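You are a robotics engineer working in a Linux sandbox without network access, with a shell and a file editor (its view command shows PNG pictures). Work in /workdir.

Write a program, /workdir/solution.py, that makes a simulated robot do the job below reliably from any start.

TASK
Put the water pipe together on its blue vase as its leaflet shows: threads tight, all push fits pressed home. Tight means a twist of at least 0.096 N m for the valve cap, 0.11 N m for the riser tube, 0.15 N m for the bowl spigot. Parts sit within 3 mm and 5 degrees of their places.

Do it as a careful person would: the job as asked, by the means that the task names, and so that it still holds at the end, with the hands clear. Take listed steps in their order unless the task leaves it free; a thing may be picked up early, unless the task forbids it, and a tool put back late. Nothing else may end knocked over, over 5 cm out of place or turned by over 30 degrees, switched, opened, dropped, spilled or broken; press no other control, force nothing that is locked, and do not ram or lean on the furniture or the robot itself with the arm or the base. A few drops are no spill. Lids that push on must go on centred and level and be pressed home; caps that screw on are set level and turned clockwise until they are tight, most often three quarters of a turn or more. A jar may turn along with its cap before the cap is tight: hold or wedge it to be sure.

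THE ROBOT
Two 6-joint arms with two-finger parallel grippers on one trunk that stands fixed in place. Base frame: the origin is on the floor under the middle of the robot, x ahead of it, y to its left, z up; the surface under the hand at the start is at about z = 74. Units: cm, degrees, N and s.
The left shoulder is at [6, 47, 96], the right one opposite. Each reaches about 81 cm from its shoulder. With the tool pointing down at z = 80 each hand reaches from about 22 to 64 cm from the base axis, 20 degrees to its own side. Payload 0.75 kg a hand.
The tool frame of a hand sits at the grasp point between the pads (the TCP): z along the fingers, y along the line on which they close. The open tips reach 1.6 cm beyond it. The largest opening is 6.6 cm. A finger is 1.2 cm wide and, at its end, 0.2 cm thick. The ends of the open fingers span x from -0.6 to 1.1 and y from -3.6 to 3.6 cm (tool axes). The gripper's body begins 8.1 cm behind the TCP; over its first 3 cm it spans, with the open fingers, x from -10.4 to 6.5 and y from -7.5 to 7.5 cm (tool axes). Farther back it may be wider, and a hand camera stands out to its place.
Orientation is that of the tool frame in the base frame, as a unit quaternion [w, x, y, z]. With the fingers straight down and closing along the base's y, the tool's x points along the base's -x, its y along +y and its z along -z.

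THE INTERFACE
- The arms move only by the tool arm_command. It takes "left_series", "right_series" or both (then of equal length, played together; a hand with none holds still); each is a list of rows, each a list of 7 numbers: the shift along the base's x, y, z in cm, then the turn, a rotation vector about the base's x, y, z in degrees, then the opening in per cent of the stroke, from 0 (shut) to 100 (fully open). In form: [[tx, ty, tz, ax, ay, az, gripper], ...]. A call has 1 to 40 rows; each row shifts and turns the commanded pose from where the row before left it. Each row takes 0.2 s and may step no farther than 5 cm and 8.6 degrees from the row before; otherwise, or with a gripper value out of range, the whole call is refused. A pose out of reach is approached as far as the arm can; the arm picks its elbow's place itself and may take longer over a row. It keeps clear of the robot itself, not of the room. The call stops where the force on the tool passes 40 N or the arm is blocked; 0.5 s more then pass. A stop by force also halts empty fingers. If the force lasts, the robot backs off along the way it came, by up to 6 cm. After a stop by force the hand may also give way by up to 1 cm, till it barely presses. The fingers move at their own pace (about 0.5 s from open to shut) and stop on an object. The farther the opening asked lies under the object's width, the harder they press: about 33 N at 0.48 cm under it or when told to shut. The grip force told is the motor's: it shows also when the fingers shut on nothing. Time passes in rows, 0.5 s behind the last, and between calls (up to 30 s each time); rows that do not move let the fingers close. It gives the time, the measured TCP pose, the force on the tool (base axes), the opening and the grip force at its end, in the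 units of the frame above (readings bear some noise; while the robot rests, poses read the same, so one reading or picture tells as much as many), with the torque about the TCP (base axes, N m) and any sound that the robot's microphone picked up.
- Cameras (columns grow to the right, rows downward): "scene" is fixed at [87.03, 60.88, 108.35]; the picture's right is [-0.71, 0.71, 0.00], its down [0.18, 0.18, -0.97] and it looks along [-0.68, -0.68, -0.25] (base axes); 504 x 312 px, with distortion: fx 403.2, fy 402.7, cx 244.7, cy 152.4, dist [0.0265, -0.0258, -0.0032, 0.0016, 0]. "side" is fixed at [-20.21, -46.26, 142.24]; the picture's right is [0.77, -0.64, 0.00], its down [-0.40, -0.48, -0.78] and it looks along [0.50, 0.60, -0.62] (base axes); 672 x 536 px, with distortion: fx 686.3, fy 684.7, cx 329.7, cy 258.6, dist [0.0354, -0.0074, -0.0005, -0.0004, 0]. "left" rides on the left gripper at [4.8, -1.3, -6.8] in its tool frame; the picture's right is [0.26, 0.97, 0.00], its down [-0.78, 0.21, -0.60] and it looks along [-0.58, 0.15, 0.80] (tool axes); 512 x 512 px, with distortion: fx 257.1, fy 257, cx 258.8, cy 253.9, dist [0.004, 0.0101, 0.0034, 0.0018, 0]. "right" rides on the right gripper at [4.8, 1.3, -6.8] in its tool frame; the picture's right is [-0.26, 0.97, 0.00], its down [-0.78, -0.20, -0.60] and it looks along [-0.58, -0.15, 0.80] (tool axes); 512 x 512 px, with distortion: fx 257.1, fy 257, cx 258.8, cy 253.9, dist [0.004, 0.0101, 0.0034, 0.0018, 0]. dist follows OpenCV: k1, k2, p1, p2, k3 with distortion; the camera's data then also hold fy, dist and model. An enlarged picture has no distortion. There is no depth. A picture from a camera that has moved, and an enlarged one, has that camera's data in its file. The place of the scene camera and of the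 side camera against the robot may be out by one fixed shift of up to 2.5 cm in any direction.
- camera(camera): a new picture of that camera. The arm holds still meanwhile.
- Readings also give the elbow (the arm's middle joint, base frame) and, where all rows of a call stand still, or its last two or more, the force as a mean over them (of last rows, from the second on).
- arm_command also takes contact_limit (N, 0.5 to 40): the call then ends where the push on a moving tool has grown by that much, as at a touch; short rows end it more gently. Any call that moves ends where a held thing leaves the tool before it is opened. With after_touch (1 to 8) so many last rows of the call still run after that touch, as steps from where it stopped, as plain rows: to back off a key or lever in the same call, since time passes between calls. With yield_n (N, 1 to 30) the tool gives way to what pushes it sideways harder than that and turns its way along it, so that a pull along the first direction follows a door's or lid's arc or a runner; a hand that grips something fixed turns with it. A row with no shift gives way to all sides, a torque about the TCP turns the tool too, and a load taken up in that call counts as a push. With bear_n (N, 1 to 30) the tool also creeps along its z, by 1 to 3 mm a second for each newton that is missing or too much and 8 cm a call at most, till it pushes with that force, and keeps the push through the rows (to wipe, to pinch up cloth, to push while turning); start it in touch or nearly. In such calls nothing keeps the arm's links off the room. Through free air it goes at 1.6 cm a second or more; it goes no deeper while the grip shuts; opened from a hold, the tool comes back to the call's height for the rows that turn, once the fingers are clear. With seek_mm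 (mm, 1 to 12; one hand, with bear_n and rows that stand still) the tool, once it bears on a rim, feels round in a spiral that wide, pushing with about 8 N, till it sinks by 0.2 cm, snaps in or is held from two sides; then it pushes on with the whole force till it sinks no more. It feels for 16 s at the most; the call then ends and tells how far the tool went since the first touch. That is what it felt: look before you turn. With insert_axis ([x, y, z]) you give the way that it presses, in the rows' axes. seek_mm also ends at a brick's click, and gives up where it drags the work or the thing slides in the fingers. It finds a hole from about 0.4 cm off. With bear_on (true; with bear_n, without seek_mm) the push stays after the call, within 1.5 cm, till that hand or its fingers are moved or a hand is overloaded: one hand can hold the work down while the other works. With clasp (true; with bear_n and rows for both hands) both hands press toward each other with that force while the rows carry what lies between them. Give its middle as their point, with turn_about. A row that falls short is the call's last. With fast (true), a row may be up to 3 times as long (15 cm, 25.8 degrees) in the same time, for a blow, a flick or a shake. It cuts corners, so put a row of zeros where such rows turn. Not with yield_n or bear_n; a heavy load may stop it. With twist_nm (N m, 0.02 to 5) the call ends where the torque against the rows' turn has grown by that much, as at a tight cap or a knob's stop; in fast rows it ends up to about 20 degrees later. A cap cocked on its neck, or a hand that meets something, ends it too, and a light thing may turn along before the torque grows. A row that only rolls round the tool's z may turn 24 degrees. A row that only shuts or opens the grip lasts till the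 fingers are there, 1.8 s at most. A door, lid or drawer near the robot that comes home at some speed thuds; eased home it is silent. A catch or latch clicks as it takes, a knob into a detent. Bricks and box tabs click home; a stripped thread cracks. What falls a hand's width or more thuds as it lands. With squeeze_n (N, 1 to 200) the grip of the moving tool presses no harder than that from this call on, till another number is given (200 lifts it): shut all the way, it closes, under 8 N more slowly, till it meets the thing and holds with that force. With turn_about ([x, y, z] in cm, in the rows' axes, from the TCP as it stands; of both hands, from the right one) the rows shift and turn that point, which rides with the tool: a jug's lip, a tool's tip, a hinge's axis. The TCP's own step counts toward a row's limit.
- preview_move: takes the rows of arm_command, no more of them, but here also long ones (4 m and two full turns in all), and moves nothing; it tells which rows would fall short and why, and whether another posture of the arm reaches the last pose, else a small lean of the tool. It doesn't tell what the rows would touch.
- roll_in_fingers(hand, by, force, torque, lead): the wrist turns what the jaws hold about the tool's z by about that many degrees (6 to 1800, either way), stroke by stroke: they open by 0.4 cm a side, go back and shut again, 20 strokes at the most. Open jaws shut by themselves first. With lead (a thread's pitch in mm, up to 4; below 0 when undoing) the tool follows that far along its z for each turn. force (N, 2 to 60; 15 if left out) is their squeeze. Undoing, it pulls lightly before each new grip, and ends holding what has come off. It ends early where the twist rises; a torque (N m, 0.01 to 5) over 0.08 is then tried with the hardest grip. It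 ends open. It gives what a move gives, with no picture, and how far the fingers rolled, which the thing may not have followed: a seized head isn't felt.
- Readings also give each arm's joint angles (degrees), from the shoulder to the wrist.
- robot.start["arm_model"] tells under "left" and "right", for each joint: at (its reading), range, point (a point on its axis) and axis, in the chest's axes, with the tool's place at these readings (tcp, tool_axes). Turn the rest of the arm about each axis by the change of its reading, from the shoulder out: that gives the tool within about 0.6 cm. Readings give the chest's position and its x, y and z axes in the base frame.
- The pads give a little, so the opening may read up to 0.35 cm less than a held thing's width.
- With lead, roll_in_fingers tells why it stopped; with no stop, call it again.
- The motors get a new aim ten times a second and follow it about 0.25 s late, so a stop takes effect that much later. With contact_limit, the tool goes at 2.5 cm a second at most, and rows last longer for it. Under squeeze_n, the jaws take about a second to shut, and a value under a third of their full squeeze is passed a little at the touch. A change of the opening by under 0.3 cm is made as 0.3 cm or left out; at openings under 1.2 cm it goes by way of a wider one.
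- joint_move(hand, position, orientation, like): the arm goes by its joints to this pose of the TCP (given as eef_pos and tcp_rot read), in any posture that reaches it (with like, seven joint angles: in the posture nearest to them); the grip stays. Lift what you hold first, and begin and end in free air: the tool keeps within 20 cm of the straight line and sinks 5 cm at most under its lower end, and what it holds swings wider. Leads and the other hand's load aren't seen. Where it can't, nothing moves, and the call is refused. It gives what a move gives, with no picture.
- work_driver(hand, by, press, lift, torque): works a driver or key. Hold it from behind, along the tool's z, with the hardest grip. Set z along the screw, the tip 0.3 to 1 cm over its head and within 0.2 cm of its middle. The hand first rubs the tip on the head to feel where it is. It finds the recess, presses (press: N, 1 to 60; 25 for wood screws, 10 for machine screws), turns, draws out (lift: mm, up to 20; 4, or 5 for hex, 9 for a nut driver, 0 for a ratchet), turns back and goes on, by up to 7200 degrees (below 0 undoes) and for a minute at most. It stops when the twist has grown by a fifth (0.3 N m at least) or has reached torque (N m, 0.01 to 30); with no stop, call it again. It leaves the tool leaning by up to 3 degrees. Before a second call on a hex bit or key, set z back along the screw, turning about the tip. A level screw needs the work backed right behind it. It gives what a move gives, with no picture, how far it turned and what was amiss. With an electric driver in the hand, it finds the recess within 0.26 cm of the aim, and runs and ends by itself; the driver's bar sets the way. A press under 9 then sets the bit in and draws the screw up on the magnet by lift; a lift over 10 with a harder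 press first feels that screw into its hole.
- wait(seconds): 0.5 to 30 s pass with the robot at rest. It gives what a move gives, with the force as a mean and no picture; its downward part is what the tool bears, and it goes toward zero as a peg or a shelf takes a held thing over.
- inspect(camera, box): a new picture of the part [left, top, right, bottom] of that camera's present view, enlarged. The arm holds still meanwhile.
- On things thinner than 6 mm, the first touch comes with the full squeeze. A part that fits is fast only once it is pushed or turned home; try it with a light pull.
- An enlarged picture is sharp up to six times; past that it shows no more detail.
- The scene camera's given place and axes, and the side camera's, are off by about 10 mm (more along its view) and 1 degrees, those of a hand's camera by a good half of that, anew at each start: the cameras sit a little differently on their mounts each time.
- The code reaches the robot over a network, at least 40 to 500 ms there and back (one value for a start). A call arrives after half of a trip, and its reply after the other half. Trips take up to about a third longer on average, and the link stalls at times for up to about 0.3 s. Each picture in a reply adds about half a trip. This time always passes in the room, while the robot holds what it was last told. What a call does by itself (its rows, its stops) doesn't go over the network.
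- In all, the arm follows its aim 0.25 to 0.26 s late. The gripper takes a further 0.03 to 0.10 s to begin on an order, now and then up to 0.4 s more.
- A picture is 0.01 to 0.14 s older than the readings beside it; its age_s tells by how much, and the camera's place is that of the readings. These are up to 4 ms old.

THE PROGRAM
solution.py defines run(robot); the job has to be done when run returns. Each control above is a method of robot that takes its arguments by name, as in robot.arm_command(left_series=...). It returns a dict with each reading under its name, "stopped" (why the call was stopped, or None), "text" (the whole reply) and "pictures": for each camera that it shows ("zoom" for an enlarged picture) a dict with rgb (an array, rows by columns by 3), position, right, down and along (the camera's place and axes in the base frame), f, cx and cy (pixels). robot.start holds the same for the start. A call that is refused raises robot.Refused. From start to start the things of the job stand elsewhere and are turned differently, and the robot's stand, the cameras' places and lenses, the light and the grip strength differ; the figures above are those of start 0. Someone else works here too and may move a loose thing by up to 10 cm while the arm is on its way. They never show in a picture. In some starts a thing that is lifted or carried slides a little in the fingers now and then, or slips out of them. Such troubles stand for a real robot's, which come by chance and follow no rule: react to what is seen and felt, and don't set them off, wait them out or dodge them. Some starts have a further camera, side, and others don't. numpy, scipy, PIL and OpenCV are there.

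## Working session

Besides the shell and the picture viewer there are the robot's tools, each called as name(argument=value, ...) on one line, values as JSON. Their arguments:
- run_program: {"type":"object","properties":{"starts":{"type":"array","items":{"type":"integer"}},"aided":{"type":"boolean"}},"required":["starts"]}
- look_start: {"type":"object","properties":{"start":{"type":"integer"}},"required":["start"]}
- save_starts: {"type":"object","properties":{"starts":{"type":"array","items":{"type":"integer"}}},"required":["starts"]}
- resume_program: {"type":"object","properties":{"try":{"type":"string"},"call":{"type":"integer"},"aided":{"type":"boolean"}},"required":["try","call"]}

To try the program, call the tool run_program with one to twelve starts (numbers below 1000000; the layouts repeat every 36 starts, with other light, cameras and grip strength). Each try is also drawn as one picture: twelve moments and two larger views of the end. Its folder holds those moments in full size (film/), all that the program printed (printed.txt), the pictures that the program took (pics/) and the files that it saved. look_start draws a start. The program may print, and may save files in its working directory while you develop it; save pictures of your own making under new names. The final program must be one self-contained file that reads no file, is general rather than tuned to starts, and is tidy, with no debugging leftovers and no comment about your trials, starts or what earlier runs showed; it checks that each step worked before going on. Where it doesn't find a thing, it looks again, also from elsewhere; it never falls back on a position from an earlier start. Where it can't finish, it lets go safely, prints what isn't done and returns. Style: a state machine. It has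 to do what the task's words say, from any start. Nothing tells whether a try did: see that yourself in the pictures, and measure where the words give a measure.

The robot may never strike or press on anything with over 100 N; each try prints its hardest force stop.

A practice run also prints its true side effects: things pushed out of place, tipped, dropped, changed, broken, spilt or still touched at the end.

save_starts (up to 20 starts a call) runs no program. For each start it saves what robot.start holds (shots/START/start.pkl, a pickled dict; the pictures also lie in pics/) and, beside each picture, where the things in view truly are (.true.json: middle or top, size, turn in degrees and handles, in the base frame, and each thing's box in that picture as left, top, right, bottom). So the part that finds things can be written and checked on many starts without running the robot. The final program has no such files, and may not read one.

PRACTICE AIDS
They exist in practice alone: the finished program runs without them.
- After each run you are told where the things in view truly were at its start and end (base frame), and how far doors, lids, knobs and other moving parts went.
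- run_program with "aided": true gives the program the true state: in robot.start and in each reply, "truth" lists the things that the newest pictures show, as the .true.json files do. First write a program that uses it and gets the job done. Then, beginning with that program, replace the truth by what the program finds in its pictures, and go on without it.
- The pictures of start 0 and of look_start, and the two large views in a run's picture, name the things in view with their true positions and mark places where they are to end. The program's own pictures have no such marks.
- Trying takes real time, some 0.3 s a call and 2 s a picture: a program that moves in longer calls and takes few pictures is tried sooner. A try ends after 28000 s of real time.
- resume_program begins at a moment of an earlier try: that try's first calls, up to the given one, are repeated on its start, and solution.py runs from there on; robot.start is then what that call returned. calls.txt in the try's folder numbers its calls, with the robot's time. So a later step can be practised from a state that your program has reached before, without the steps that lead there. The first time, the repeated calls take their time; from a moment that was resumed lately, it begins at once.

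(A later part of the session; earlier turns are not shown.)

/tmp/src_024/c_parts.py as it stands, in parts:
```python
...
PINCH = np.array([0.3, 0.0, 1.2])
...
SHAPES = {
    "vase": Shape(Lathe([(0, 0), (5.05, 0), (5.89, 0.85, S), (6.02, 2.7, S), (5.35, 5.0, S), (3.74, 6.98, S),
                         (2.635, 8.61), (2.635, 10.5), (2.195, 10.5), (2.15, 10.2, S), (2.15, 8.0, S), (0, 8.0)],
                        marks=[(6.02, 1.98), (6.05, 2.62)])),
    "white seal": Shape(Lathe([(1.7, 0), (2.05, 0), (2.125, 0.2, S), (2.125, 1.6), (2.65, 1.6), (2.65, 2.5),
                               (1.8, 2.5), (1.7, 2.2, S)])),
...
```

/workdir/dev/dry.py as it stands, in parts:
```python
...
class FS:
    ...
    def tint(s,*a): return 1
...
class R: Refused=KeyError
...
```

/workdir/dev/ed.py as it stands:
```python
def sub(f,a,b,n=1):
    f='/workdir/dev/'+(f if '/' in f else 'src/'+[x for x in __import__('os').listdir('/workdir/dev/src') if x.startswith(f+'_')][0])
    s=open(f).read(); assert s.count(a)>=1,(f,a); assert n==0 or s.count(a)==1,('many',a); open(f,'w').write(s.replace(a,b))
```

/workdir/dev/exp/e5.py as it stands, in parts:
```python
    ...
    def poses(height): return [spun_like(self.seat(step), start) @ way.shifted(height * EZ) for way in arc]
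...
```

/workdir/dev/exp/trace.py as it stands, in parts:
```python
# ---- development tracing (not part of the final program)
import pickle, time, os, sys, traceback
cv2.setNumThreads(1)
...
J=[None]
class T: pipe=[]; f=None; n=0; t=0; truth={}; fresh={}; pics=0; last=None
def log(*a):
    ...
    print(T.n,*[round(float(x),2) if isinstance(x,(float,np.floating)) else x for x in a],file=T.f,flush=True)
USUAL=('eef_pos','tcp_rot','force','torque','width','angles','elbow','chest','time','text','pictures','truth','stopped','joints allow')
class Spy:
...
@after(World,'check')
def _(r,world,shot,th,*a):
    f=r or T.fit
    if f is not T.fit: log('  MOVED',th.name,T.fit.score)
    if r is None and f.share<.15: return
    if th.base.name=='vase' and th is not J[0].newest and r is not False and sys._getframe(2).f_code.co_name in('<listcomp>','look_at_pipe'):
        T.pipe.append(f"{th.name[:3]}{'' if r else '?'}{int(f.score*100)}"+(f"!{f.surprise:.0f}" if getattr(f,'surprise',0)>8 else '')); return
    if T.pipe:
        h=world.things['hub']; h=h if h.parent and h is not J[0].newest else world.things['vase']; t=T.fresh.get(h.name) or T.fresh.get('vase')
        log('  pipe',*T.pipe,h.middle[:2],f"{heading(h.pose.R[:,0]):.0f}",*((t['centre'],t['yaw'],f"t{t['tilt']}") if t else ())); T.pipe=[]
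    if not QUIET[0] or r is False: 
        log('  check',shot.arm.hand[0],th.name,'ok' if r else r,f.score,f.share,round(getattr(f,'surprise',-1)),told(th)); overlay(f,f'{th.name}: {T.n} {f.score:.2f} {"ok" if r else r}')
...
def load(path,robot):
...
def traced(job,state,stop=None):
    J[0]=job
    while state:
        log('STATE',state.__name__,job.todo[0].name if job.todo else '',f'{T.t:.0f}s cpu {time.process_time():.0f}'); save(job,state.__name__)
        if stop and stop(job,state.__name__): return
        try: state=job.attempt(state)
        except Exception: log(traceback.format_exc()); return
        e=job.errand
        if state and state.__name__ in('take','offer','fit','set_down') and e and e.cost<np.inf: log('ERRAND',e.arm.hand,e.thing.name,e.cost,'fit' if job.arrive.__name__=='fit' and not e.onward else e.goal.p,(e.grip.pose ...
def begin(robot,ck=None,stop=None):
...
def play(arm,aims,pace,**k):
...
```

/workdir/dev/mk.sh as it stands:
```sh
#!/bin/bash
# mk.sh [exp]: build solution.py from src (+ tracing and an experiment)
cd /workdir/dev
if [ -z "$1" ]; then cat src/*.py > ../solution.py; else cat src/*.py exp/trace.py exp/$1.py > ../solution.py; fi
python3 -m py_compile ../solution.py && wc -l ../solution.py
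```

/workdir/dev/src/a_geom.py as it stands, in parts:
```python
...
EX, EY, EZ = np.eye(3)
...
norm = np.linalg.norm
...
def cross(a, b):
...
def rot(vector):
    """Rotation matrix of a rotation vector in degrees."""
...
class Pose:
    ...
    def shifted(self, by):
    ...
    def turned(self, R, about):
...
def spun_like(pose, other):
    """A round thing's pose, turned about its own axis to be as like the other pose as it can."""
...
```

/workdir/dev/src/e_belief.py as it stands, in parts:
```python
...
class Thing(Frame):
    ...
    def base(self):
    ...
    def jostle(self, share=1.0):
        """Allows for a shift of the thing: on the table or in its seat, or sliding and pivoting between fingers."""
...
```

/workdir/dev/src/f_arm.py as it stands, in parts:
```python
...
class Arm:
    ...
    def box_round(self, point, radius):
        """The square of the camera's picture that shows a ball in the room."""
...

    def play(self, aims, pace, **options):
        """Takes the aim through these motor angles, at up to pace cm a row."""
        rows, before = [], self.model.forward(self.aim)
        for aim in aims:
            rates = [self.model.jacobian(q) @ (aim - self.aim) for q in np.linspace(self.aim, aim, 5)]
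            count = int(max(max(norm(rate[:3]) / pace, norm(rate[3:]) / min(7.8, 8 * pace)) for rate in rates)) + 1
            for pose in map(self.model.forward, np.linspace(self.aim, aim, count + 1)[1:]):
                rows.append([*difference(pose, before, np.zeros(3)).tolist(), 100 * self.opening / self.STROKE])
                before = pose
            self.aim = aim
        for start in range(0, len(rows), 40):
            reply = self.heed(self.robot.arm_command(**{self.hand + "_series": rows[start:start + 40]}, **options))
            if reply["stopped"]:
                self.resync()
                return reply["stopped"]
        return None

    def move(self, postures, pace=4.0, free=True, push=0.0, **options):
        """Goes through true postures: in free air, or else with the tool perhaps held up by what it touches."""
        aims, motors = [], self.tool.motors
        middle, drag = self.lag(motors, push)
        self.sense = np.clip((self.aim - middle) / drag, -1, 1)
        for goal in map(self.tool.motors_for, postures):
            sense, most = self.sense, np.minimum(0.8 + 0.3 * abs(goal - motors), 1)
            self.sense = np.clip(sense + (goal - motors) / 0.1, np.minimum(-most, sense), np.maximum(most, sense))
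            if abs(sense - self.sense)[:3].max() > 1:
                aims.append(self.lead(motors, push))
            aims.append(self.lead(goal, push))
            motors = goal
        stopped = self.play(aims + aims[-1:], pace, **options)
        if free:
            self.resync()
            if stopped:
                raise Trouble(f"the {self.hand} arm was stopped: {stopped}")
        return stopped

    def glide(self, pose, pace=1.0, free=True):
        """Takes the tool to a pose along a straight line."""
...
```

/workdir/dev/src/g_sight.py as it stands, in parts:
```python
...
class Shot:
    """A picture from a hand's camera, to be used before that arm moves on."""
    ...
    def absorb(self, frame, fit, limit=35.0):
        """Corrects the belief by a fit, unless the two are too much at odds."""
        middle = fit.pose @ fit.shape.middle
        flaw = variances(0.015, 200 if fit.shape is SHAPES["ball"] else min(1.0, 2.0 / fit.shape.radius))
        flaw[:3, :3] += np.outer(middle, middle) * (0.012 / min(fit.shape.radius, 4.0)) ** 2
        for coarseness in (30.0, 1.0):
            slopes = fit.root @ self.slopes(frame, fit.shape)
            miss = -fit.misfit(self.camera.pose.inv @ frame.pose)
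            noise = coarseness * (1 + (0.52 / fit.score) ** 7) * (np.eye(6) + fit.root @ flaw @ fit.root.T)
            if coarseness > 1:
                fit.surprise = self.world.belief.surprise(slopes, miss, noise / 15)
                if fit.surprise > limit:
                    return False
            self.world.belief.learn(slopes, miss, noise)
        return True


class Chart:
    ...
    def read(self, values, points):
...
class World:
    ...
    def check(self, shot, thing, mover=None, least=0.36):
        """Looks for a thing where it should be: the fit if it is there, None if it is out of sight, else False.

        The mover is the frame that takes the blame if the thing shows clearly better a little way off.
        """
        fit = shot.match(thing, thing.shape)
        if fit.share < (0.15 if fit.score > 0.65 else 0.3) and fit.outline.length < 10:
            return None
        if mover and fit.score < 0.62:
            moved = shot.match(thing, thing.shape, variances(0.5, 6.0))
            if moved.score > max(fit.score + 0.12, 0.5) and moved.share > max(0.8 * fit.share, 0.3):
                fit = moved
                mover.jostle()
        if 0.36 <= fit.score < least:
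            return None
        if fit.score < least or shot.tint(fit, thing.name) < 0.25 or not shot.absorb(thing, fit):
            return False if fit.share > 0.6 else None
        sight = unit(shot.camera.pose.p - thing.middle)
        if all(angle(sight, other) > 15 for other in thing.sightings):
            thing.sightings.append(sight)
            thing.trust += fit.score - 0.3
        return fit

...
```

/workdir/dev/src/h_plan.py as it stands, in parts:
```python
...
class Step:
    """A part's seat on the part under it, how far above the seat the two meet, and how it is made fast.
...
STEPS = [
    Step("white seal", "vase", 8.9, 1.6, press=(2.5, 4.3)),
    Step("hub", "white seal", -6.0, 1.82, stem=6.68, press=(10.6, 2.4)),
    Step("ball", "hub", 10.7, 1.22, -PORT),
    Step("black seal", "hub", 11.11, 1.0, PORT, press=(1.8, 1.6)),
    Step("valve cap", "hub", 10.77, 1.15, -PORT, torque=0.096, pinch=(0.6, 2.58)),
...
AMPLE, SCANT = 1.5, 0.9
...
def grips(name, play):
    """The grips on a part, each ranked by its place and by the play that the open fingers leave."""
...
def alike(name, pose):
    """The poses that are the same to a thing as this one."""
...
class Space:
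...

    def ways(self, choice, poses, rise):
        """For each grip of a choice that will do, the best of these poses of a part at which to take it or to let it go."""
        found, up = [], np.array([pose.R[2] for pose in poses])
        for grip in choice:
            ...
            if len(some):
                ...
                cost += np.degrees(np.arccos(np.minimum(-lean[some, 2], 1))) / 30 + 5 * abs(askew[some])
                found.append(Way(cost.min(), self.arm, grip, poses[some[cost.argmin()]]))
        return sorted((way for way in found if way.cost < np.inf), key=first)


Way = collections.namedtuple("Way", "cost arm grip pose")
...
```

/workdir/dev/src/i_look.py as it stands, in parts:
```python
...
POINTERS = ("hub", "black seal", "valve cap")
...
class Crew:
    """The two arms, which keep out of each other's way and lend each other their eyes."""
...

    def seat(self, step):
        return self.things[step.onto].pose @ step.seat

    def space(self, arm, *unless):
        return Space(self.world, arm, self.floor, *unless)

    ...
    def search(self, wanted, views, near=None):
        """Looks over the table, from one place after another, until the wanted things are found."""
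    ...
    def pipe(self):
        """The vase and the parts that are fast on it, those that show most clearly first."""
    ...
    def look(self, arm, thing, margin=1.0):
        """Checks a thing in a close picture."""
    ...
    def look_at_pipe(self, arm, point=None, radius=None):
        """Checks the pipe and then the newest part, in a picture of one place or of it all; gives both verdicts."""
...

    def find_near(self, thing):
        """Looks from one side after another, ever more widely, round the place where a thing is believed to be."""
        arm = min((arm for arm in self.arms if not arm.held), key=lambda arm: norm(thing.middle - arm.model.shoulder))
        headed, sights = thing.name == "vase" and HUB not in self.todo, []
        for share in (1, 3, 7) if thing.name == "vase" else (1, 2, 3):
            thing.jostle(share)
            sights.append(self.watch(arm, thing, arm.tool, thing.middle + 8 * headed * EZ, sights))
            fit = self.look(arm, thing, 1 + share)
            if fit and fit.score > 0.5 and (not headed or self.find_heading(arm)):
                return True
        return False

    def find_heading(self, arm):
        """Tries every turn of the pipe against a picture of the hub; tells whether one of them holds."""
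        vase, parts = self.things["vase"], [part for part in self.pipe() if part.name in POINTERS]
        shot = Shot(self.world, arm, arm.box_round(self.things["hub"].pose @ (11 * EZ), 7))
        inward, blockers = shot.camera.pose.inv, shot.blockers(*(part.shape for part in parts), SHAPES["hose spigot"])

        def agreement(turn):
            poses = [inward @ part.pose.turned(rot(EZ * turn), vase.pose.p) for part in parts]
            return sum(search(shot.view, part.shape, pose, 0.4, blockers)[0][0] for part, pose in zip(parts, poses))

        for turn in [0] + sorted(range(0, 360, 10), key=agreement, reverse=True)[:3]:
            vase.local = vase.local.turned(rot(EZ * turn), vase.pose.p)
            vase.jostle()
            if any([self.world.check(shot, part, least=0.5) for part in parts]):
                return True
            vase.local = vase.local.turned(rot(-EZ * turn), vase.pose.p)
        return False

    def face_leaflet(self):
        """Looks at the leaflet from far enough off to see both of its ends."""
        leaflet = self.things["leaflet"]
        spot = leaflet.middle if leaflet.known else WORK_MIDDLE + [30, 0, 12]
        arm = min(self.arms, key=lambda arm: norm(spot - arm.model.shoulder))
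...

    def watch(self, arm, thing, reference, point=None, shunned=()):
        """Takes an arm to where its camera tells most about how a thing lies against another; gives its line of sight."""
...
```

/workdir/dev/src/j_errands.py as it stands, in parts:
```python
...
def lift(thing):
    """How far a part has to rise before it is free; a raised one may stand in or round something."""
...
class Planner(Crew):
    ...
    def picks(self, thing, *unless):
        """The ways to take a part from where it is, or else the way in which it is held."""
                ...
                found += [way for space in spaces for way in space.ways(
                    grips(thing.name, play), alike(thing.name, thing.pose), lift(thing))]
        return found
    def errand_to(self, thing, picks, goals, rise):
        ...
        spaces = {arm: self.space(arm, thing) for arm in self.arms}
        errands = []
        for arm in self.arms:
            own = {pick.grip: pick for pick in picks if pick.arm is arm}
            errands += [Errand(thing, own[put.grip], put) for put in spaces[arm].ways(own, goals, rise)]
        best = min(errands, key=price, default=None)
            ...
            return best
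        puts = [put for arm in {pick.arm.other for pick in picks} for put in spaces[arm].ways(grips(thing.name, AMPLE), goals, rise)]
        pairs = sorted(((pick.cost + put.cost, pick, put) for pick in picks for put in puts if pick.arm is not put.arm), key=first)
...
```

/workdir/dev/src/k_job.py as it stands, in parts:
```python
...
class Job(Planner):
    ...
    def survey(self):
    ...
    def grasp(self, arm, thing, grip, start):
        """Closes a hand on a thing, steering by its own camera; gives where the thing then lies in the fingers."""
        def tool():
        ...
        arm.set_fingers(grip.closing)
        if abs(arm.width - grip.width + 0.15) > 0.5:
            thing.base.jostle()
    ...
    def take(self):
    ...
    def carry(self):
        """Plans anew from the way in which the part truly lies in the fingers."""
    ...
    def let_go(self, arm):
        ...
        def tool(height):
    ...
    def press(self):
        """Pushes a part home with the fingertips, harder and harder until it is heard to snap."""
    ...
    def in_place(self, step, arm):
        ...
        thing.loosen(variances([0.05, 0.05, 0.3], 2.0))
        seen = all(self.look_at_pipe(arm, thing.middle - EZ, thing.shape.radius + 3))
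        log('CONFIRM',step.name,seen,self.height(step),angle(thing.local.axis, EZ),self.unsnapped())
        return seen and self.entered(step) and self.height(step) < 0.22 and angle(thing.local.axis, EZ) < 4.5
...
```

```bash
cd /workdir/dev; sed -i "s/'joints allow')/'joints allow','stops so far')/" exp/trace.py; f() { W=170 ./rg $1 $2 $3 | sed -e "s/{'stops so far[^}]*}//" | cut -c1-150; }; f 035_start15 219 236; echo; f 035_start15 348 364; echo; f 035_start8 176 190
```

```text
219 l hub ok 0.56 0.65 14 [59.8 14.21 78.64] t80.1 loc [-8.04 -2.98 9.71] TRUE [59.0 12.6 78.5] t79
219 STATE carry hub 296s cpu 118
219 ERRAND left hub 3.35 fit [-4.1 11.58] tilts 42.42 58.13
219 STATE fit hub 296s cpu 118
220 l 30 [31.2 21.25 100.67] F [-0.6 -0.8 -0.7] w 1.72 27.4 
221 pipe vas83 [31.1 17.08] 75 [30.3 16.4 79.2] 113.0 t0
221 l hub ok 0.55 0.66 0 [30.81 17.01 94.32] t0.9 loc [-8.02 -2.95 9.73] TRUE [30.0 16.2 94.2] t1
222 r 11 [30.82 7.49 87.58] F [-2.4 -5.8 2.5] w 6.59 0.1 
223 pipe vas51 whi85 [30.88 17.08] 76 [30.3 16.4 79.2] 113.0 t0
223 r hub ok 0.61 0.14 5 [30.6 17.01 94.17] t2.1 loc [-8. -2.86 9.82] TRUE [30.0 16.3 94.2] t1
224 pipe vas51 whi84 [30.87 17.09] 75 [30.3 16.4 79.2] 113.0 t0
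224 r hub ok 0.56 0.31 2 [30.58 17. 94.16] t2.1 loc [-7.99 -2.87 9.84] TRUE [30.0 16.3 94.1] t1
225 l 4 [31.25 21.34 98.92] F [1. 0.5 -0.4] w 1.72 28.0  miss [0. 0.2 -0.1]
226 r 2 [30.52 7.76 87.6] F [-0.5 -2.9 2.2] w 6.59 0.1 
227 pipe vas52 whi86 [30.86 17.1] 75 [30.3 16.4 79.2] 113.0 t0
227 r hub ok 0.56 0.24 1 [30.83 17.11 92.42] t0.6 loc [-7.99 -2.87 9.85] TRUE [30.2 16.3 92.4] t1
228 pipe vas50 whi83 [30.88 17.1] 75 [30.3 16.4 79.2] 113.0 t0
228 r hub ok 0.52 0.52 4 [30.84 17.11 92.41] t0.5 loc [-8. -2.88 9.85] TRUE [30.2 16.4 92.4] t1
229 l 10 [31.57 21.29 91.83] F [0.8 -0.2 -0.1] w 1.72 28.1  miss [2.4 -0.5 0.5]
230 l 3 [31.28 21.41 91.67] F [6.1 -1.8 -4.8] w 1.72 27.9  miss [-0.2 0.1 -0.7]
231 MOVED hub 0.25
231 l hub ok 0.54 0.65 3 [30.19 16.33 85.99] t12.4 loc [-5.94 -2.77 11.36] TRUE [29.6 15.6 86.0] t12
232 r white seal False 0.82 0.76 66 [30.88 17.09 84.18] t0.2 loc [0. -0. 8.93] TRUE [30.1 15.7 84.2] t0
232 r hub ok 0.54 0.74 6 [30.21 16.39 85.99] t11.8 loc [-5.99 -2.82 11.28] TRUE [29.6 15.6 86.0] t12
233 l 4 [30.85 21.11 91.71] F [5.2 -2.2 -5.4] w 1.72 28.0  miss [-2.5 -0.5 0.8]
234 l 3 [31.09 21.15 91.62] F [-4.2 1.9 -1.5] w 1.72 27.7  miss [-0.8 0.1 -0.3]
235 l 4 [31.18 21.21 91.25] F [0. 2.7 8.9] w 1.72 28.4  miss [0.7 0.5 5.2]
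236 r white seal False 0.76 0.68 51 [30.89 17.08 84.18] t0.2 loc [0. -0. 8.93] TRUE [30.1 15.7 84.2] t0
236 r hub ok 0.51 0.75 1 [30.92 16.99 84.78] t1.1 loc [-5.96 -2.9 11.32] TRUE [30.3 16.2 84.8] t1
236 PRINT In 'fit': the hub did not go in.
236 STATE recover hub 332s cpu 134

348 l black seal ok 0.52 0.89 0 [30.36 -3.85 79.33] t0.8 loc [0.5 0.01 2.77] TRUE [29.0 -4.5 79.4] t0
348 STATE carry black seal 540s cpu 237
348 ERRAND left black seal 2.62 fit [-0.13 1.58] tilts 12.57 11.99
348 STATE fit black seal 540s cpu 237
349 l 14 [32.34 19.64 94.23] F [3.6 -4.5 -0.9] w 2.15 1.1 
350 pipe vas64 whi84 hub59 [30.66 16.43] 60 [30.1 15.7 83.0] 59.0 t0
350 l black seal ok 0.5 0.87 0 [32.84 19.97 92.17] t0.6 loc [0.46 0.02 2.85] TRUE [32.2 19.3 92.4] t1
351 r 21 [32.25 11.11 90.85] F [-2.3 -7. 1.6] w 6.59 0.1 
352 MOVED black seal 0.54
352 pipe hub45 [30.64 16.45] 60 [30.1 15.7 83.0] 59.0 t0
352 r black seal ok 0.7 0.76 8 [32.81 20.49 92.33] t0.8 loc [0.82 0.17 2.63] TRUE [32.2 19.4 92.4] t1
353 pipe hub47 [30.63 16.46] 60 [30.1 15.7 83.0] 59.0 t0
353 r black seal ok 0.72 0.82 10 [32.77 20.47 92.32] t0.7 loc [0.8 0.14 2.64] TRUE [32.2 19.4 92.4] t1
354 l 4 [32.38 19.37 92.84] F [0. -0.5 2.2] w 2.22 3.4  miss [1.3 0.3 0.8]
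355 r 3 [32.96 10.64 91.24] F [3.5 8.2 -3.] w 6.59 0.0 
356 pipe hub49 [30.62 16.46] 60 [30.1 15.7 83.0] 59.0 t0
356 r black seal ok 0.57 0.82 3 [32.84 20.08 90.9] t0.2 loc [0.8 0.15 2.66] TRUE [32.3 19.0 90.9] t0
357 pipe hub53 [30.62 16.45] 60 [30.1 15.7 83.0] 59.0 t0
357 r black seal ok 0.7 0.87 2 [32.82 20.02 90.88] t0.3 loc [0.75 0.13 2.69] TRUE [32.2 19.0 90.9] t0
358 l 3 [32.23 19.46 92.44] F [1.3 -0.5 1.7] w 2.26 4.5  miss [-0.4 0.7 1.2]
359 pipe vas65 whi85 hub59 [30.64 16.48] 60 [30.1 15.7 83.0] 59.0 t0
359 l black seal ok 0.7 0.96 9 [32.67 19.92 90.53] t0.9 loc [0.55 0. 2.69] TRUE [32.1 19.1 90.6] t0
360 pipe hub53 [30.65 16.49] 60 [30.1 15.7 83.0] 59.0 t0
360 r black seal ok 0.72 0.86 9 [32.66 19.94 90.54] t0.9 loc [0.57 -0.01 2.67] TRUE [32.1 19.1 90.6] t0
361 l 3 [32.3 19.48 92.13] F [1. -1. 1.5] w 2.26 4.4  miss [-1.1 -1. 0.5]
362 l 2 [32.37 19.62 92.03] F [-0.3 0.1 2.] w 2.26 4.4  miss [-0.5 0.5 -0.4]
363 l 4 [32.48 19.43 91.48] F [-1.9 1.2 8.3] w 2.26 4.5  miss [0.7 -1.7 2.9]
364 pipe hub54 [30.66 16.48] 60 [30.1 15.7 83.0] 58.0 t0
364 r black seal ok 0.67 0.77 14 [32.85 19.86 89.82] t0.9 loc [0.52 0.03 2.45] TRUE [32.4 19.1 89.8] t1
364 PRINT In 'fit': the black seal did not go in.
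364 STATE recover black seal 570s cpu 245

176 r hub ok 0.56 0.5 0 [34.75 -0.01 85.59] t72.9 loc [-3.28 1.98 12.82] TRUE [34.5 -0.1 85.8] t73
176 STATE carry hub 251s cpu 94
176 ERRAND right hub 1.13 fit [4.14 11.6] tilts 72.73 0.27
176 STATE fit hub 251s cpu 94
177 r 28 [41.37 -10.89 96.02] F [-0.4 0.6 -7.3] w 2.27 32.8 {'right ': "row 9 (row 9: the arm can't take that pose from this posture; short by 0.6 cm 
178 r 23 [44.48 -22.97 102.11] F [-7.5 -4.4 -6.] w 2.21 33.0 
179 r vase False 0.32 0.62 -1 [48.05 -20.86 79.25] t0.1 TRUE [47.6 -21.0 79.2] t0
179 pipe whi?13 [48.05 -20.86] 30 [47.6 -21.0 79.2] -77.0 t0
179 r hub None 0.23 0.41 -1 [48.13 -21.04 95.25] t2.0 loc [-3.28 1.98 12.82] TRUE [41.5 -20.4 95.0] t53
180 l 11 [43.45 -14.28 85.37] F [-5.1 6.7 2.6] w 6.59 0.2 
182 pipe vas52 whi89 vas58 whi85 [48.05 -21.03] 30 [47.6 -21.0 79.2] -77.0 t0
182 l hub None 0.16 0.51 -1 [48.24 -21.07 95.3] t1.9 loc [-3.28 1.98 12.82] TRUE [41.7 -20.3 95.0] t52
183 r 6 [44.43 -23.15 99.26] F [8.8 5.4 -0.8] w 2.21 33.9 miss [0.6 0.3 0.2]
184 l 3 [43.72 -14.81 85.81] F [-4.8 8. 3.] w 6.59 0.1 
186 pipe vas58 whi89 vas61 whi85 [48.05 -21.] 30 [47.6 -21.0 79.2] -77.0 t0
186 l hub None 0.22 0.3 -1 [48.14 -21.04 92.49] t0.2 loc [-3.28 1.98 12.82] TRUE [41.5 -20.3 92.3] t52
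186 PRINT In 'fit': the hub was not seen where it should be.
186 STATE recover hub 272s cpu 103
187 r 4 [44.32 -23.17 100.79] F [0. 0.1 -6.8] w 2.21 33.4 miss [-0.6 -1.5 0.5]
187 STATE choose hub 276s cpu 103
188 l 4 [43.32 -15. 93.21] F [4.6 -8.1 -3.2] w 6.59 0.1 
189 l hub False 0.2 1.0 -1 [48.01 -21. 94.05] t0.3 loc [-3.28 1.98 12.82] TRUE [41.4 -20.2 93.8] t53
190 l 34 [42.45 -16.14 91.37] F [-3.1 8.9 2.7] w 6.59 0.0 
```

```bash
cd /workdir/dev; for s in 6 24 4; do grep -h -B3 "CONFIRM.*False" ../runs/035_start$s/log.txt | grep -v "STATE\|arm_\|^--" | cut -c1-150; done; sed -n 1,105p src/c_parts.py | grep -n "WEIGHTS" ; grep -n "def spun_like" -A6 src/a_geom.py; grep -n "def search" -A32 src/d_vision.py
```

```text
269 CONFIRM hub False 0.11 0.11 0
370 CONFIRM black seal False 0.14 0.33 0
570 CONFIRM hose spigot False 0.11 0.22 0
905   pipe ris?37 [ 41.19 -13.93] 132 [41.1, -14.2, 83.0] 132.0 t0
905   check l dish ok 0.72 0.86 0 [ 41.15 -13.91  95.59] t0.4 loc [-0.01  0.01  7.15] TRUE [41.1, -14.2, 95.6] t0 y53
905 CONFIRM dish False 0.05 0.18 0
907   pipe ris?33 [ 41.19 -13.93] 132 [41.1, -14.2, 83.0] 132.0 t0
907   check l dish ok 0.7 0.98 0 [ 41.15 -13.9   95.58] t0.4 loc [-0.    0.01  7.14] TRUE [41.1, -14.2, 95.6] t0 y53
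907 CONFIRM dish False 0.04 0.24 0
1080 CONFIRM bowl spigot False -0.06 0.12 0
260 CONFIRM white seal False 0.14 0.29 0
313 CONFIRM hub False 0.1 0.24 0
161 CONFIRM white seal False 0.15 0.46 0
210 CONFIRM hub False 0.16 0.43 0
51:WEIGHTS = {"vase": 5.0, "hub": 2.0, "dish": 1.0, "head": 0.8}
109:def spun_like(pose, other):
110-    """A round thing's pose, turned about its own axis to be as like the other pose as it can."""
111-    return Pose(swing(other.axis, pose.axis) @ other.R, pose.p)
112-
113-
114-def tool_axes(azimuth, tilt=0.0, roll=0.0):
115-    """Fingers down, then leaning by tilt so that they point toward azimuth, then rolled."""
155:def search(view, shape, pose, reach, blockers=(), keep=1):
156-    """The best places for a shape within reach cm across the line of sight, as (score, pose)."""
157-    middle = pose @ shape.middle
158-    small = view.shrunk(view.f / max(norm(middle), 2.5 * shape.radius) * min(shape.radius, 2.5) / 22)
159-    outline = Outline(small, shape, pose, blockers, 2.0)
160-    pixels = int(np.clip(reach * small.f / middle[2], 2, 150))
161-    score = slide(small, outline, pixels)
162-    v, u = np.nonzero(score >= cv2.dilate(score, np.ones((7, 7), np.uint8)))
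163-    value = score[v, u] - 0.04 * ((u - pixels) ** 2 + (v - pixels) ** 2) / pixels ** 2
164-    found = []
165-    for i in np.argsort(-value)[:keep]:
166-        ray = small.ray(small.project(middle) + [u[i] - pixels, v[i] - pixels])
167-        found.append((float(value[i]), pose.turned(swing(middle, ray), np.zeros(3))))
168-    return found
169-
170-
171-def edges_near(view, outline, reach, most=5):
172-    """For each outline point, the offsets (pixels) of the clearest edges along its normal, and their clearness."""
173-    steps = np.arange(-reach - 4, reach + 5)
174-    across = outline.uv[:, None] + outline.normal[:, None] * steps[:, None]
175-    along = outline.normal[:, None, ::-1] * [1, -1]
176-    lines = [sample(view.tone, across + k * along) for k in outline.breadth * np.array([-1, -0.5, 0, 0.5, 1])]
177-    mean = sum(lines) / 5
178-    rise = (mean[:, 2:] - mean[:, :-2]) / 2
179-    slope = np.sqrt((rise ** 2).mean(2))
180-    low, mid, high = slope[:, 2:-4], slope[:, 3:-3] + 1e-6, slope[:, 4:-2]
181-    own = np.clip(mid - (rise[:, 3:-3] * (rise[:, :-6] + rise[:, 6:])).mean(2) / (2 * mid), 1e-3, mid + 1e-3)
182-    askew = (((lines[4] - lines[0])[:, 4:-4] / (2 * outline.breadth)) ** 2).mean(2)
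183-    clear = ((mid >= low) & (mid > high)) / (1 + (2.0 * view.grain / own) ** 4 + 0.35 / own + 8 * askew / mid ** 2)
184-    offset = steps[4:-4] + np.clip(0.5 * (high - low) / np.maximum(2 * mid - low - high, 1e-6), -0.5, 0.5)
185-    best = np.argsort(-clear * np.exp(-0.3 * (offset / reach) ** 2), 1)[:, :most]
186-    return np.take_along_axis(offset, best, 1), np.take_along_axis(clear, best, 1)
187-
```

```bash
cd /workdir/dev; cat > /tmp/e.py <<'E'
from ed import sub
# seat spun like the hub
sub('i','''    def seat(self, step):
        return self.things[step.onto].pose @ step.seat
''','''    def seat(self, step):
        """The pose in which a part is home; once the hub is in, it is turned as the hub is."""
        pose, hub = self.things[step.onto].pose @ step.seat, self.things["hub"]
        return spun_like(pose, hub.pose) if hub.base.name == "vase" else pose
''')
# gentle starts and stops, rest before pictures
sub('f','''            for pose in map(self.model.forward, np.linspace(self.aim, aim, count + 1)[1:]):
''','''            shares = np.r_[np.arange(0.5 if pace > 2 else 1, count), count] / count
            for pose in map(self.model.forward, self.aim + shares[:, None] * (aim - self.aim)):
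''')
sub('f','''        stopped = self.play(aims + aims[-1:], pace, **options)
''','''        rest = 1 + int(1 + pace) if free else 1
        stopped = self.play(aims + aims[-1:] * rest, pace)
''')
sub('f','''    def move(self, postures, pace=4.0, free=True, push=0.0, **options):
        """Goes through true postures: in free air, or else with the tool perhaps held up by what it touches."""''','''    def move(self, postures, pace=4.0, free=True, push=0.0):
        """Goes through true postures: in free air, till it has swung out, or else perhaps held up by what it touches."""''')
sub('f','def play(self, aims, pace, **options):','def play(self, aims, pace):')
sub('f','rows[start:start + 40]}, **options))','rows[start:start + 40]}))')
# a clear fit that is at odds with the belief is blamed on the mover
sub('g','''        if fit.score < least or shot.tint(fit, thing.name) < 0.25 or not shot.absorb(thing, fit):
            return False if fit.share > 0.6 else None
''','''        seen = fit.score >= least and shot.tint(fit, thing.name) >= 0.25
        if seen and not shot.absorb(thing, fit):
            if mover and fit.score > 0.55:
                mover.jostle()
            seen = shot.absorb(thing, fit)
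        if not seen:
            return False if fit.share > 0.6 else None
''')
sub('g','''        flaw[:3, :3] += np.outer(middle, middle) * (0.012 / min(fit.shape.radius, 4.0)) ** 2
''','''        squashed = any(arm.held is frame and "seal" in frame.name for arm in self.world.arms)
        flaw[:3, :3] += np.outer(middle, middle) * ((0.06 if squashed else 0.012) / min(fit.shape.radius, 4.0)) ** 2
''')
# the hub's weight must not pivot it
sub('h','''    def ways(self, choice, poses, rise):
        """For each grip of a choice that will do, the best of these poses of a part at which to take it or to let it go."""''','''    def ways(self, choice, poses, rise, balance=None):
        """For each grip of a choice that will do, the best of these poses of a part at which to take it or to let it go.

        A heavy part pivots in the fingers if its point of balance lies far to the side of the line on which they close.
        """''')
sub('h','''                found.append(Way(cost.min(), self.arm, grip, poses[some[cost.argmin()]]))
''','''                if balance is not None:
                    cost += (up[some] @ cross(balance - grip.pose @ PINCH, grip.pose.R[:, 1]) / 2) ** 6
                found.append(Way(cost.min(), self.arm, grip, poses[some[cost.argmin()]]))
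''')
sub('c','"dish": 1.0, "head": 0.8}\n','"dish": 1.0, "head": 0.8}\nBALANCE = {"hub": 9.2 * EZ}\n')
sub('j','alike(thing.name, thing.pose), lift(thing))]','alike(thing.name, thing.pose), lift(thing), BALANCE.get(thing.name))]')
sub('j','''        errands = []
        for arm in self.arms:''','''        errands, place = [], (goals, rise, BALANCE.get(thing.name))
        for arm in self.arms:''')
sub('j','spaces[arm].ways(own, goals, rise)','spaces[arm].ways(own, *place)')
sub('j','ways(grips(thing.name, AMPLE), goals, rise)','ways(grips(thing.name, AMPLE), *place)')
# finding a thing that has turned
s=open('src/i_look.py').read(); a=s.index('    def find_near'); b=s.index('    def face_leaflet')
s=s[:a]+'''    def find_near(self, thing):
        """Looks from one side after another, ever more widely, round the place where a thing is believed to be."""
        arm = min((arm for arm in self.arms if not arm.held), key=lambda arm: norm(thing.middle - arm.model.shoulder))
        pointers, sights = [part for part in self.pipe() if part.name in POINTERS and part.base is thing], []
        for share in (1, 3, 7) if thing.name == "vase" else (1, 2, 3):
            thing.jostle(share)
            sights.append(self.watch(arm, thing, arm.tool, thing.middle + 8 * bool(pointers) * EZ, sights))
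            fit = self.look(arm, thing, 1 + share)
            if fit and fit.score > 0.5:
                if not pointers or self.find_turn(arm, thing, pointers, EZ, thing.middle + 9 * EZ):
                    return True
            elif thing is arm.other.held and self.find_turn(arm, thing, [thing], EY, PINCH):
                return True
        return False

    def find_turn(self, arm, thing, parts, axis, point):
        """Tries every turn of a thing, about an axis of what bears it, against a picture of its parts."""
        start, middle = thing.local, thing.pose @ thing.local.inv @ point
        shot = Shot(self.world, arm, arm.box_round(middle, thing.shape.radius + 1.5))
        inward, blockers = shot.camera.pose.inv, shot.blockers(*(part.shape for part in parts), SHAPES["hose spigot"])

        def agreement(turn):
            thing.local = start.turned(rot(axis * turn), point)
            return sum(search(shot.view, part.shape, inward @ part.pose, 0.4, blockers)[0][0] for part in parts)

        for turn in [0] + sorted(range(0, 360, 10), key=agreement, reverse=True)[:3]:
            agreement(turn)
            thing.jostle()
            if any([self.world.check(shot, part, least=0.5) for part in parts]):
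                return True
        thing.local = start
        return False

'''+s[b:]; open('src/i_look.py','w').write(s)
sub('k','if abs(arm.width - grip.width + 0.15) > 0.5:','if abs(arm.width - (grip.closing or grip.width - 0.15)) > 0.5:')
sub('k','''        seen = all(self.look_at_pipe(arm, thing.middle - EZ, thing.shape.radius + 3))
''','''        seen = all(map(any, zip(self.look_at_pipe(arm), self.look_at_pipe(arm, thing.middle - EZ, thing.shape.radius + 3))))
''')
E
PYTHONPATH=. python3 /tmp/e.py; sed -i 's/^def _(r,world,shot,th,\*a):/def _(r,world,shot,th,*a,**k):/' exp/trace.py; cat exp/e6.py; cat dry.py | head -60
```

```text
def run(robot):
    j,_=begin(robot,'016_start6/ck_0147_choose.pkl'); J[0]=j
    full=grips.__wrapped__
    def trial(name,tilt=None):
        th=j.things[name]
        globals()['grips']=lambda n,p: [g for g in full(n,p) if tilt is None or abs(math.degrees(math.asin(g.pose.R[2,0]))-tilt)<2 and g.pose.axis[2]<0]
        try:
            if th.trust<=SURE: j.find_again(th)
            j.errand=e=j.clearing(th)
            if not e or e.onward: log('PRINT none',name,tilt); return
            log('ERRAND',e.arm.hand,name,tilt,e.cost,e.goal.p)
            j.take(); log('PRINT width',e.arm.width); j.robot.wait(seconds=15); j.make_sure(e.arm,th); j.set_down(); log('PRINT done',told(th))
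        except Trouble as t:
            log('PRINT',t); j.recover()
        except Exception: log(traceback.format_exc())
    for t in (None,0,12,-12,24,-24,36,-36): trial('collar',t)
    for n in ('bead','dish','bowl spigot','orange seal','head','lid'): trial(n)
"""Dry run from a checkpoint: perfect arms, no pictures."""
from ck import *
import ck
G=ck.__dict__
def play(arm,aims,pace,**k):
    T.n+=1; arm.aim=aims[-1]; m=arm.tool.motors
    if sys._getframe(1).f_code.co_name=='lean': arm.sounds['snap']+=1; return
    for _ in range(4): m=m+arm.aim-arm.lead(m)
    arm.tool.follow(m); e=JJ.errand
    arm.width=max(arm.opening,sys._getframe(2).f_locals['grip'].width if sys._getframe(2).f_code.co_name=='grasp' else arm.width if arm.busy else 0)
    if sys._getframe(2).f_code.co_name=='screw' and not arm.opening: arm.width=JJ.todo[0].pinch[1]
    arm.torque=np.array([0,0,.4*(arm.opening==0)])
Arm.play=play
class F: score=.8; share=.9
Crew.look=lambda *a: F
def lap(s,*a):
    if sys._getframe(1).f_code.co_name=='in_place': s.attach(s.todo[0],0,.02,.3)
    return True,F
Crew.look_at_pipe=lap
class FS:
    def __init__(s,*a): pass
    def match(s,*a): return F
    def tint(s,*a): return 1
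G['Shot']=FS
Crew.search=lambda *a:0
class R: Refused=KeyError
G['save']=lambda *a:0
if __name__=='__main__':
    JJ,state=load('/workdir/runs/'+sys.argv[1],R()); JJ.robot=R()
    traced(JJ,getattr(JJ,sys.argv[2] if len(sys.argv)>2 else state))
```

```bash
cd /workdir/dev; grep -c "find_turn\|BALANCE" src/*.py | tr '\n' ' '; python3 - <<'E'
from ed import sub
sub('h','''Step("lid", "head", 4.55, 0.65, press=(3.29, 0.0)),''','''Step("lid", "head", 4.5, 0.7),''')
E
cat > exp/e7.py <<'E'
def lidtest(robot):
    j,_=begin(robot); J[0]=j; j.survey()
    def lap(s,arm,point=None,radius=None):
        b=s.things[s.todo[0].onto]
        shot=Shot(s.world,arm,arm.box_round(b.middle+2*EZ,7))
        return s.world.check(shot,b,b),s.world.check(shot,s.newest,s.newest)
    Crew.look_at_pipe=lap
    for step in (Step("lid","head",4.5,.7,press=(3.29,0.0)),STEPS[11]):
        try:
            j.todo=[step]; th=j.things[step.name]; j.unsnapped=lambda:1
            j.begin(functools.partial(j.fitting,step),j.fit,th); j.take(); j.carry(); j.fit(); j.target=step; j.press()
            e=min(j.picks(th,j.things[step.onto]),key=first); j.grasp(e.arm,th,e.grip,e.pose); log('PRINT lifting',step.name)
            e.arm.glide(e.arm.tool.pose.shifted(1.5*EZ),.3); lap(j,e.arm.other); log('PRINT',T.fresh.get(step.name),T.fresh.get(step.onto))
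            e.arm.glide(e.arm.tool.pose.shifted(-1.5*EZ),.3,free=False); j.let_go(e.arm)
        except Exception: log(traceback.format_exc())
def run(robot):
    import pickle
    if robot.start['left_eef_pos']==pickle.load(open('/workdir/shots/6/start.pkl','rb'))['left_eef_pos']: lidtest(robot)
    else: traced(*begin(robot))
E
sed -i "s/cpu {time.process_time():.0f}'/cpu {time.process_time():.0f} {resource.getrusage(0).ru_maxrss>>10}M'/; s/^import pickle, time/import resource, pickle, time/" exp/trace.py; ./mk.sh e7; timeout 500 python3 dry.py 035_start4/ck_0212_choose.pkl 2>&1 | grep -v "STATE \(take\|carry\|fit\|fasten\|choose\)" | cut -c1-120 | (head -8; echo ...; tail -4)
```

```text
src/a_geom.py:0 src/b_shapes.py:0 src/c_parts.py:1 src/d_vision.py:0 src/e_belief.py:0 src/f_arm.py:0 src/g_sight.py:0 src/h_plan.py:0 src/i_look.py:3 src/j_errands.py:2 src/k_job.py:0 2672 ../solution.py
212 STATE swivel ball 0s cpu 0 88M
219 ERRAND left ball 4.42 fit [0.  0.8] tilts 0.04 0.02
225 ERRAND left ball 3.78 fit [-0.   0.8] tilts 0.04 0.02
234 STATE confirm ball 0s cpu 1 94M
234 TINT 1
234 ERRAND right black seal 4.79 fit [0.  1.6] tilts 12.02 12.0
240 ERRAND right black seal 3.63 fit [-0.   1.6] tilts 12.01 12.0
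251 STATE press black seal 0s cpu 2 95M
...
```

```bash
cd /workdir/dev; timeout 500 python3 dry.py 035_start4/ck_0212_choose.pkl > /tmp/dry.txt 2>&1; tail -5 /tmp/dry.txt | cut -c1-140; grep PRINT /tmp/dry.txt | head; tail -3 ../solution.py | cut -c1-100
```

```text
536 STATE confirm lid 0s cpu 24 104M
536 CONFIRM lid True 0.0 0.0 0
536 STATE choose  0s cpu 24 104M
536 STATE finish  0s cpu 24 104M
The water pipe is put together.
    import pickle
    if robot.start['left_eef_pos']==pickle.load(open('/workdir/shots/6/start.pkl','rb'))['left_eef_p
    else: traced(*begin(robot))
```

run_program(starts=[6,4,3,8,15,24,1,5], aided=true)

```text
start 6: the program ran to its end; ended at 562 s after 278 calls; force stops 0; side effects: none; picture: runs/036_start6/film.png
truly, at the start (base frame, cm): water pipe vase middle [40.8, -13.7, 79.2], turned -88.0 degrees; valve ball middle [38.5, 5.5, 76.8], turned -90.0 degrees; brass collar middle [57.4, -13.8, 75.3], turned 17.0 degrees; green stem bead middle [35.8, -40.1, 75.5], turned -179.0 degrees; coal dish middle [53.2, -31.2, 74.8], turned 87.0 degrees; coal lid middle [39.1, -26.6, 75.6], turned -111.0 degrees; large white seal middle [48.1, -2.7, 75.2], turned 95.0 degrees; water pipe hub middle [50.0, 9.4, 76.6], turned 72.0 degrees; valve cap middle [55.7, -4.0, 75.0], turned -15.0 degrees; small black seal middle [53.1, 19.0, 74.9], turned -11.0 degrees; hose spigot middle [24.7, -38.2, 74.9], turned -95.0 degrees; riser tube middle [22.6, -17.3, 75.0], turned 115.0 degrees; bowl spigot middle [27.5, 15.9, 75.4], turned -9.0 degrees; orange bowl seal middle [42.4, -35.4, 75.0], turned -72.0 degrees; clay pipe head middle [26.9, -29.3, 76.6], turned -14.0 degrees; oak cap rail middle [40.5, 24.9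, 75.3], turned 0.0 degrees
truly, at the end (base frame, cm): water pipe vase middle [40.8, -13.7, 79.2], turned -88.0 degrees; valve ball middle [38.5, 5.5, 76.8], turned -90.0 degrees; brass collar middle [57.4, -13.8, 75.3], turned 17.0 degrees; green stem bead middle [35.8, -40.1, 75.5], turned -179.0 degrees; coal dish middle [53.2, -31.2, 74.8], turned 87.0 degrees; coal lid middle [26.8, -29.4, 80.2], turned -52.0 degrees; large white seal middle [48.1, -2.7, 75.2], turned 95.0 degrees; water pipe hub middle [50.0, 9.4, 76.6], turned 72.0 degrees; valve cap middle [55.7, -4.0, 75.0], turned -15.0 degrees; small black seal middle [53.1, 19.0, 74.9], turned -11.0 degrees; hose spigot middle [24.7, -38.2, 74.9], turned -95.0 degrees; riser tube middle [22.6, -17.3, 75.0], turned 115.0 degrees; bowl spigot middle [27.2, 16.2, 75.4], turned -11.0 degrees; orange bowl seal middle [27.2, 16.2, 76.3], turned 134.0 degrees; clay pipe head middle [26.9, -29.4, 76.6], turned -14.0 degrees; dome stud middle [27.9, 31.6, 76.8], turned -90.0 degrees

start 4: the simulator could not run this start; take another

start 3: the program ran to its end; ended at 1538 s after 703 calls; force stops 0; side effects: none; picture: runs/036_start3/film.png
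truly, at the start (base frame, cm): water pipe vase middle [49.0, -22.2, 79.2], turned -85.0 degrees; valve ball middle [48.5, 0.5, 76.8], turned -90.0 degrees; brass collar middle [33.7, -32.4, 75.3], turned 166.0 degrees; green stem bead middle [66.3, -18.2, 75.5], turned 12.0 degrees; coal dish middle [61.1, -38.5, 74.8], turned -59.0 degrees; coal lid middle [35.6, -24.5, 75.6], turned -172.0 degrees; large white seal middle [41.8, -2.1, 75.2], turned -93.0 degrees; water pipe hub middle [35.7, 11.6, 76.6], turned -138.0 degrees; valve cap middle [59.7, -20.6, 75.0], turned 174.0 degrees; small black seal middle [31.6, -4.7, 74.9], turned 83.0 degrees; hose spigot middle [42.9, -10.9, 74.9], turned 71.0 degrees; riser tube middle [65.1, -2.6, 75.0], turned 95.0 degrees; bowl spigot middle [58.4, 7.9, 75.4], turned 144.0 degrees; orange bowl seal middle [35.4, -41.6, 75.0], turned -179.0 degrees; clay pipe head middle [46.3, -36.0, 76.6], turned 164.0 degrees; dome stud middle [33.1, 26.6, 76.8], turned -90.0 degrees
truly, at the end (base frame, cm): water pipe vase middle [47.6, -20.6, 79.2], turned -87.0 degrees; valve ball middle [49.8, -24.1, 88.2], turned -81.0 degrees; brass collar middle [33.7, -32.4, 75.3], turned 166.0 degrees; green stem bead middle [66.3, -18.2, 75.5], turned 12.0 degrees; coal dish middle [61.1, -38.5, 74.8], turned -59.0 degrees; coal lid middle [35.6, -24.5, 75.6], turned -172.0 degrees; large white seal middle [47.6, -20.6, 84.2], turned 117.0 degrees; water pipe hub middle [47.6, -20.6, 83.0], turned 123.0 degrees; valve cap middle [49.9, -24.1, 88.6], turned 160.0 degrees; small black seal middle [45.4, -17.2, 88.9], turned 156.0 degrees; hose spigot middle [45.4, -17.2, 90.6], turned -147.0 degrees; riser tube middle [65.1, -2.6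, 75.0], turned 95.0 degrees; bowl spigot middle [58.4, 7.9, 75.4], turned 144.0 degrees; orange bowl seal middle [35.4, -41.6, 75.0], turned -179.0 degrees; clay pipe head middle [46.3, -36.0, 76.6], turned 164.0 degrees; dome stud middle [33.1, 38.0, 76.8], turned -90.0 degrees

start 8: the program did not end by itself; ended at 104 s after 66 calls; force stops 0; side effects: none; picture: runs/036_start8/film.png
truly, at the start (base frame, cm): water pipe vase middle [53.3, -17.2, 79.2], turned -78.0 degrees; valve ball middle [43.5, 5.5, 76.8], turned -90.0 degrees; brass collar middle [37.7, -13.1, 75.3], turned 178.0 degrees; green stem bead middle [30.8, -28.0, 75.5], turned -171.0 degrees; coal dish middle [57.2, -35.5, 74.8], turned -22.0 degrees; coal lid middle [27.2, -14.3, 75.6], turned -153.0 degrees; large white seal middle [37.0, -5.5, 75.2], turned -32.0 degrees; water pipe hub middle [42.6, 16.8, 76.6], turned 75.0 degrees; valve cap middle [28.7, 23.3, 75.0], turned -34.0 degrees; small black seal middle [26.8, 3.0, 74.9], turned 59.0 degrees; hose spigot middle [34.7, 5.8, 74.9], turned -101.0 degrees; riser tube middle [36.8, -19.5, 75.0], turned -60.0 degrees; bowl spigot middle [31.0, 14.8, 75.4], turned -61.0 degrees; orange bowl seal middle [40.1, -38.4, 75.0], turned 66.0 degrees; clay pipe head middle [42.9, -29.8, 76.6], turned -10.0 degrees; oak cap rail middle [45.5, 24.9, 75.3], turned 0.0 degrees
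truly, at the end (base frame, cm): water pipe vase middle [53.3, -17.2, 79.2], turned -78.0 degrees; valve ball middle [43.5, 5.5, 76.8], turned -90.0 degrees; brass collar middle [37.7, -13.1, 75.3], turned 178.0 degrees; green stem bead middle [30.8, -28.0, 75.5], turned -171.0 degrees; coal dish middle [57.2, -35.5, 74.8], turned -22.0 degrees; coal lid middle [27.2, -14.3, 75.6], turned -153.0 degrees; large white seal middle [37.0, -5.5, 75.2], turned -32.0 degrees; water pipe hub middle [42.6, 16.8, 76.6], turned 75.0 degrees; valve cap middle [28.7, 23.3, 75.0], turned -34.0 degrees; small black seal middle [26.8, 3.0, 74.9], turned 59.0 degrees; hose spigot middle [34.7, 5.8, 74.9], turned -101.0 degrees; riser tube middle [36.8, -19.5, 75.0], turned -60.0 degrees; bowl spigot middle [31.0, 14.8, 75.4], turned -61.0 degrees; orange bowl seal middle [40.1, -38.4, 75.0], turned 66.0 degrees; clay pipe head middle [42.9, -29.8, 76.6], turned -10.0 degrees; dome stud middle [28.1, 43.0, 76.8], turned -90.0 degrees

start 15: the program ran to its end; ended at 1290 s after 536 calls; force stops 0; side effects: none; picture: runs/036_start15/film.png
truly, at the start (base frame, cm): water pipe vase middle [55.0, -1.6, 79.2], turned 77.0 degrees; valve ball middle [43.5, 15.5, 76.8], turned -90.0 degrees; brass collar middle [35.0, -8.9, 75.3], turned 122.0 degrees; green stem bead middle [42.0, -6.4, 75.5], turned -142.0 degrees; coal dish middle [55.5, -23.1, 74.8], turned -68.0 degrees; coal lid middle [39.7, -17.2, 75.6], turned -125.0 degrees; large white seal middle [38.8, 1.6, 75.2], turned 180.0 degrees; water pipe hub middle [58.2, 13.1, 76.6], turned -1.0 degrees; valve cap middle [24.9, 6.3, 75.0], turned 102.0 degrees; small black seal middle [28.7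, -4.4, 74.9], turned -111.0 degrees; hose spigot middle [38.2, 11.9, 74.9], turned -13.0 degrees; riser tube middle [32.1, 25.0, 75.0], turned -110.0 degrees; bowl spigot middle [28.3, 16.5, 75.4], turned -153.0 degrees; orange bowl seal middle [29.4, -17.2, 75.0], turned 110.0 degrees; clay pipe head middle [42.0, -27.6, 76.6], turned 154.0 degrees; dome stud middle [32.9, 41.6, 76.8], turned -90.0 degrees
truly, at the end (base frame, cm):

start 24: the simulator could not run this start; take another

start 1: the simulator could not run this start; take another

start 5: the program ran to its end; ended at 1904 s after 590 calls; force stops 0; side effects: none; picture: runs/036_start5/film.png
truly, at the start (base frame, cm): water pipe vase middle [55.0, -3.5, 79.2], turned -65.0 degrees; valve ball middle [43.5, 15.5, 76.8], turned -90.0 degrees; brass collar middle [30.7, -9.1, 75.3], turned -87.0 degrees; green stem bead middle [36.5, 11.7, 75.5], turned 110.0 degrees; coal dish middle [57.9, -20.3, 74.8], turned 168.0 degrees; coal lid middle [33.9, -26.5, 75.6], turned -124.0 degrees; large white seal middle [41.8, -7.6, 75.2], turned 112.0 degrees; water pipe hub middle [57.3, 23.5, 76.6], turned -118.0 degrees; valve cap middle [57.7, 10.2, 75.0], turned 65.0 degrees; small black seal middle [51.2, 9.2, 74.9], turned -5.0 degrees; hose spigot middle [34.2, 21.3, 74.9], turned 70.0 degrees; riser tube middle [38.5, 27.8, 75.0], turned -100.0 degrees; bowl spigot middle [46.1, -16.7, 75.4], turned -173.0 degrees; orange bowl seal middle [37.8, 0.5, 75.0], turned 0.0 degrees; clay pipe head middle [32.2, -17.5, 76.6], turned 74.0 degrees; dome stud middle [28.1, 41.6, 76.8], turned -90.0 degrees
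truly, at the end (base frame, cm): water pipe vase middle [39.8, -10.5, 79.2], turned -17.0 degrees; valve ball middle [43.5, 15.5, 76.8], turned -90.0 degrees; brass collar middle [30.7, -9.1, 75.3], turned -87.0 degrees; green stem bead middle [36.5, 11.7, 75.5], turned 110.0 degrees; coal dish middle [57.9, -20.3, 74.8], turned 168.0 degrees; coal lid middle [33.9, -26.5, 75.6], turned -124.0 degrees; large white seal middle [39.8, -10.5, 84.2], turned 105.0 degrees; water pipe hub middle [54.8, -4.5, 80.0], turned 83.0 degrees; valve cap middle [57.7, 10.2, 75.0], turned 65.0 degrees; small black seal middle [51.2, 9.2, 74.9], turned -5.0 degrees; hose spigot middle [34.2, 21.3, 74.9], turned 70.0 degrees; riser tube middle [38.5, 27.8, 75.0], turned -100.0 degrees; bowl spigot middle [46.1, -16.7, 75.4], turned -173.0 degrees; orange bowl seal middle [37.8, 0.5, 75.0], turned 0.0 degrees; clay pipe head middle [32.2, -17.5, 76.6], turned 74.0 degrees; dome stud middle [28.1, 41.6, 76.8], turned -90.0 degrees
```

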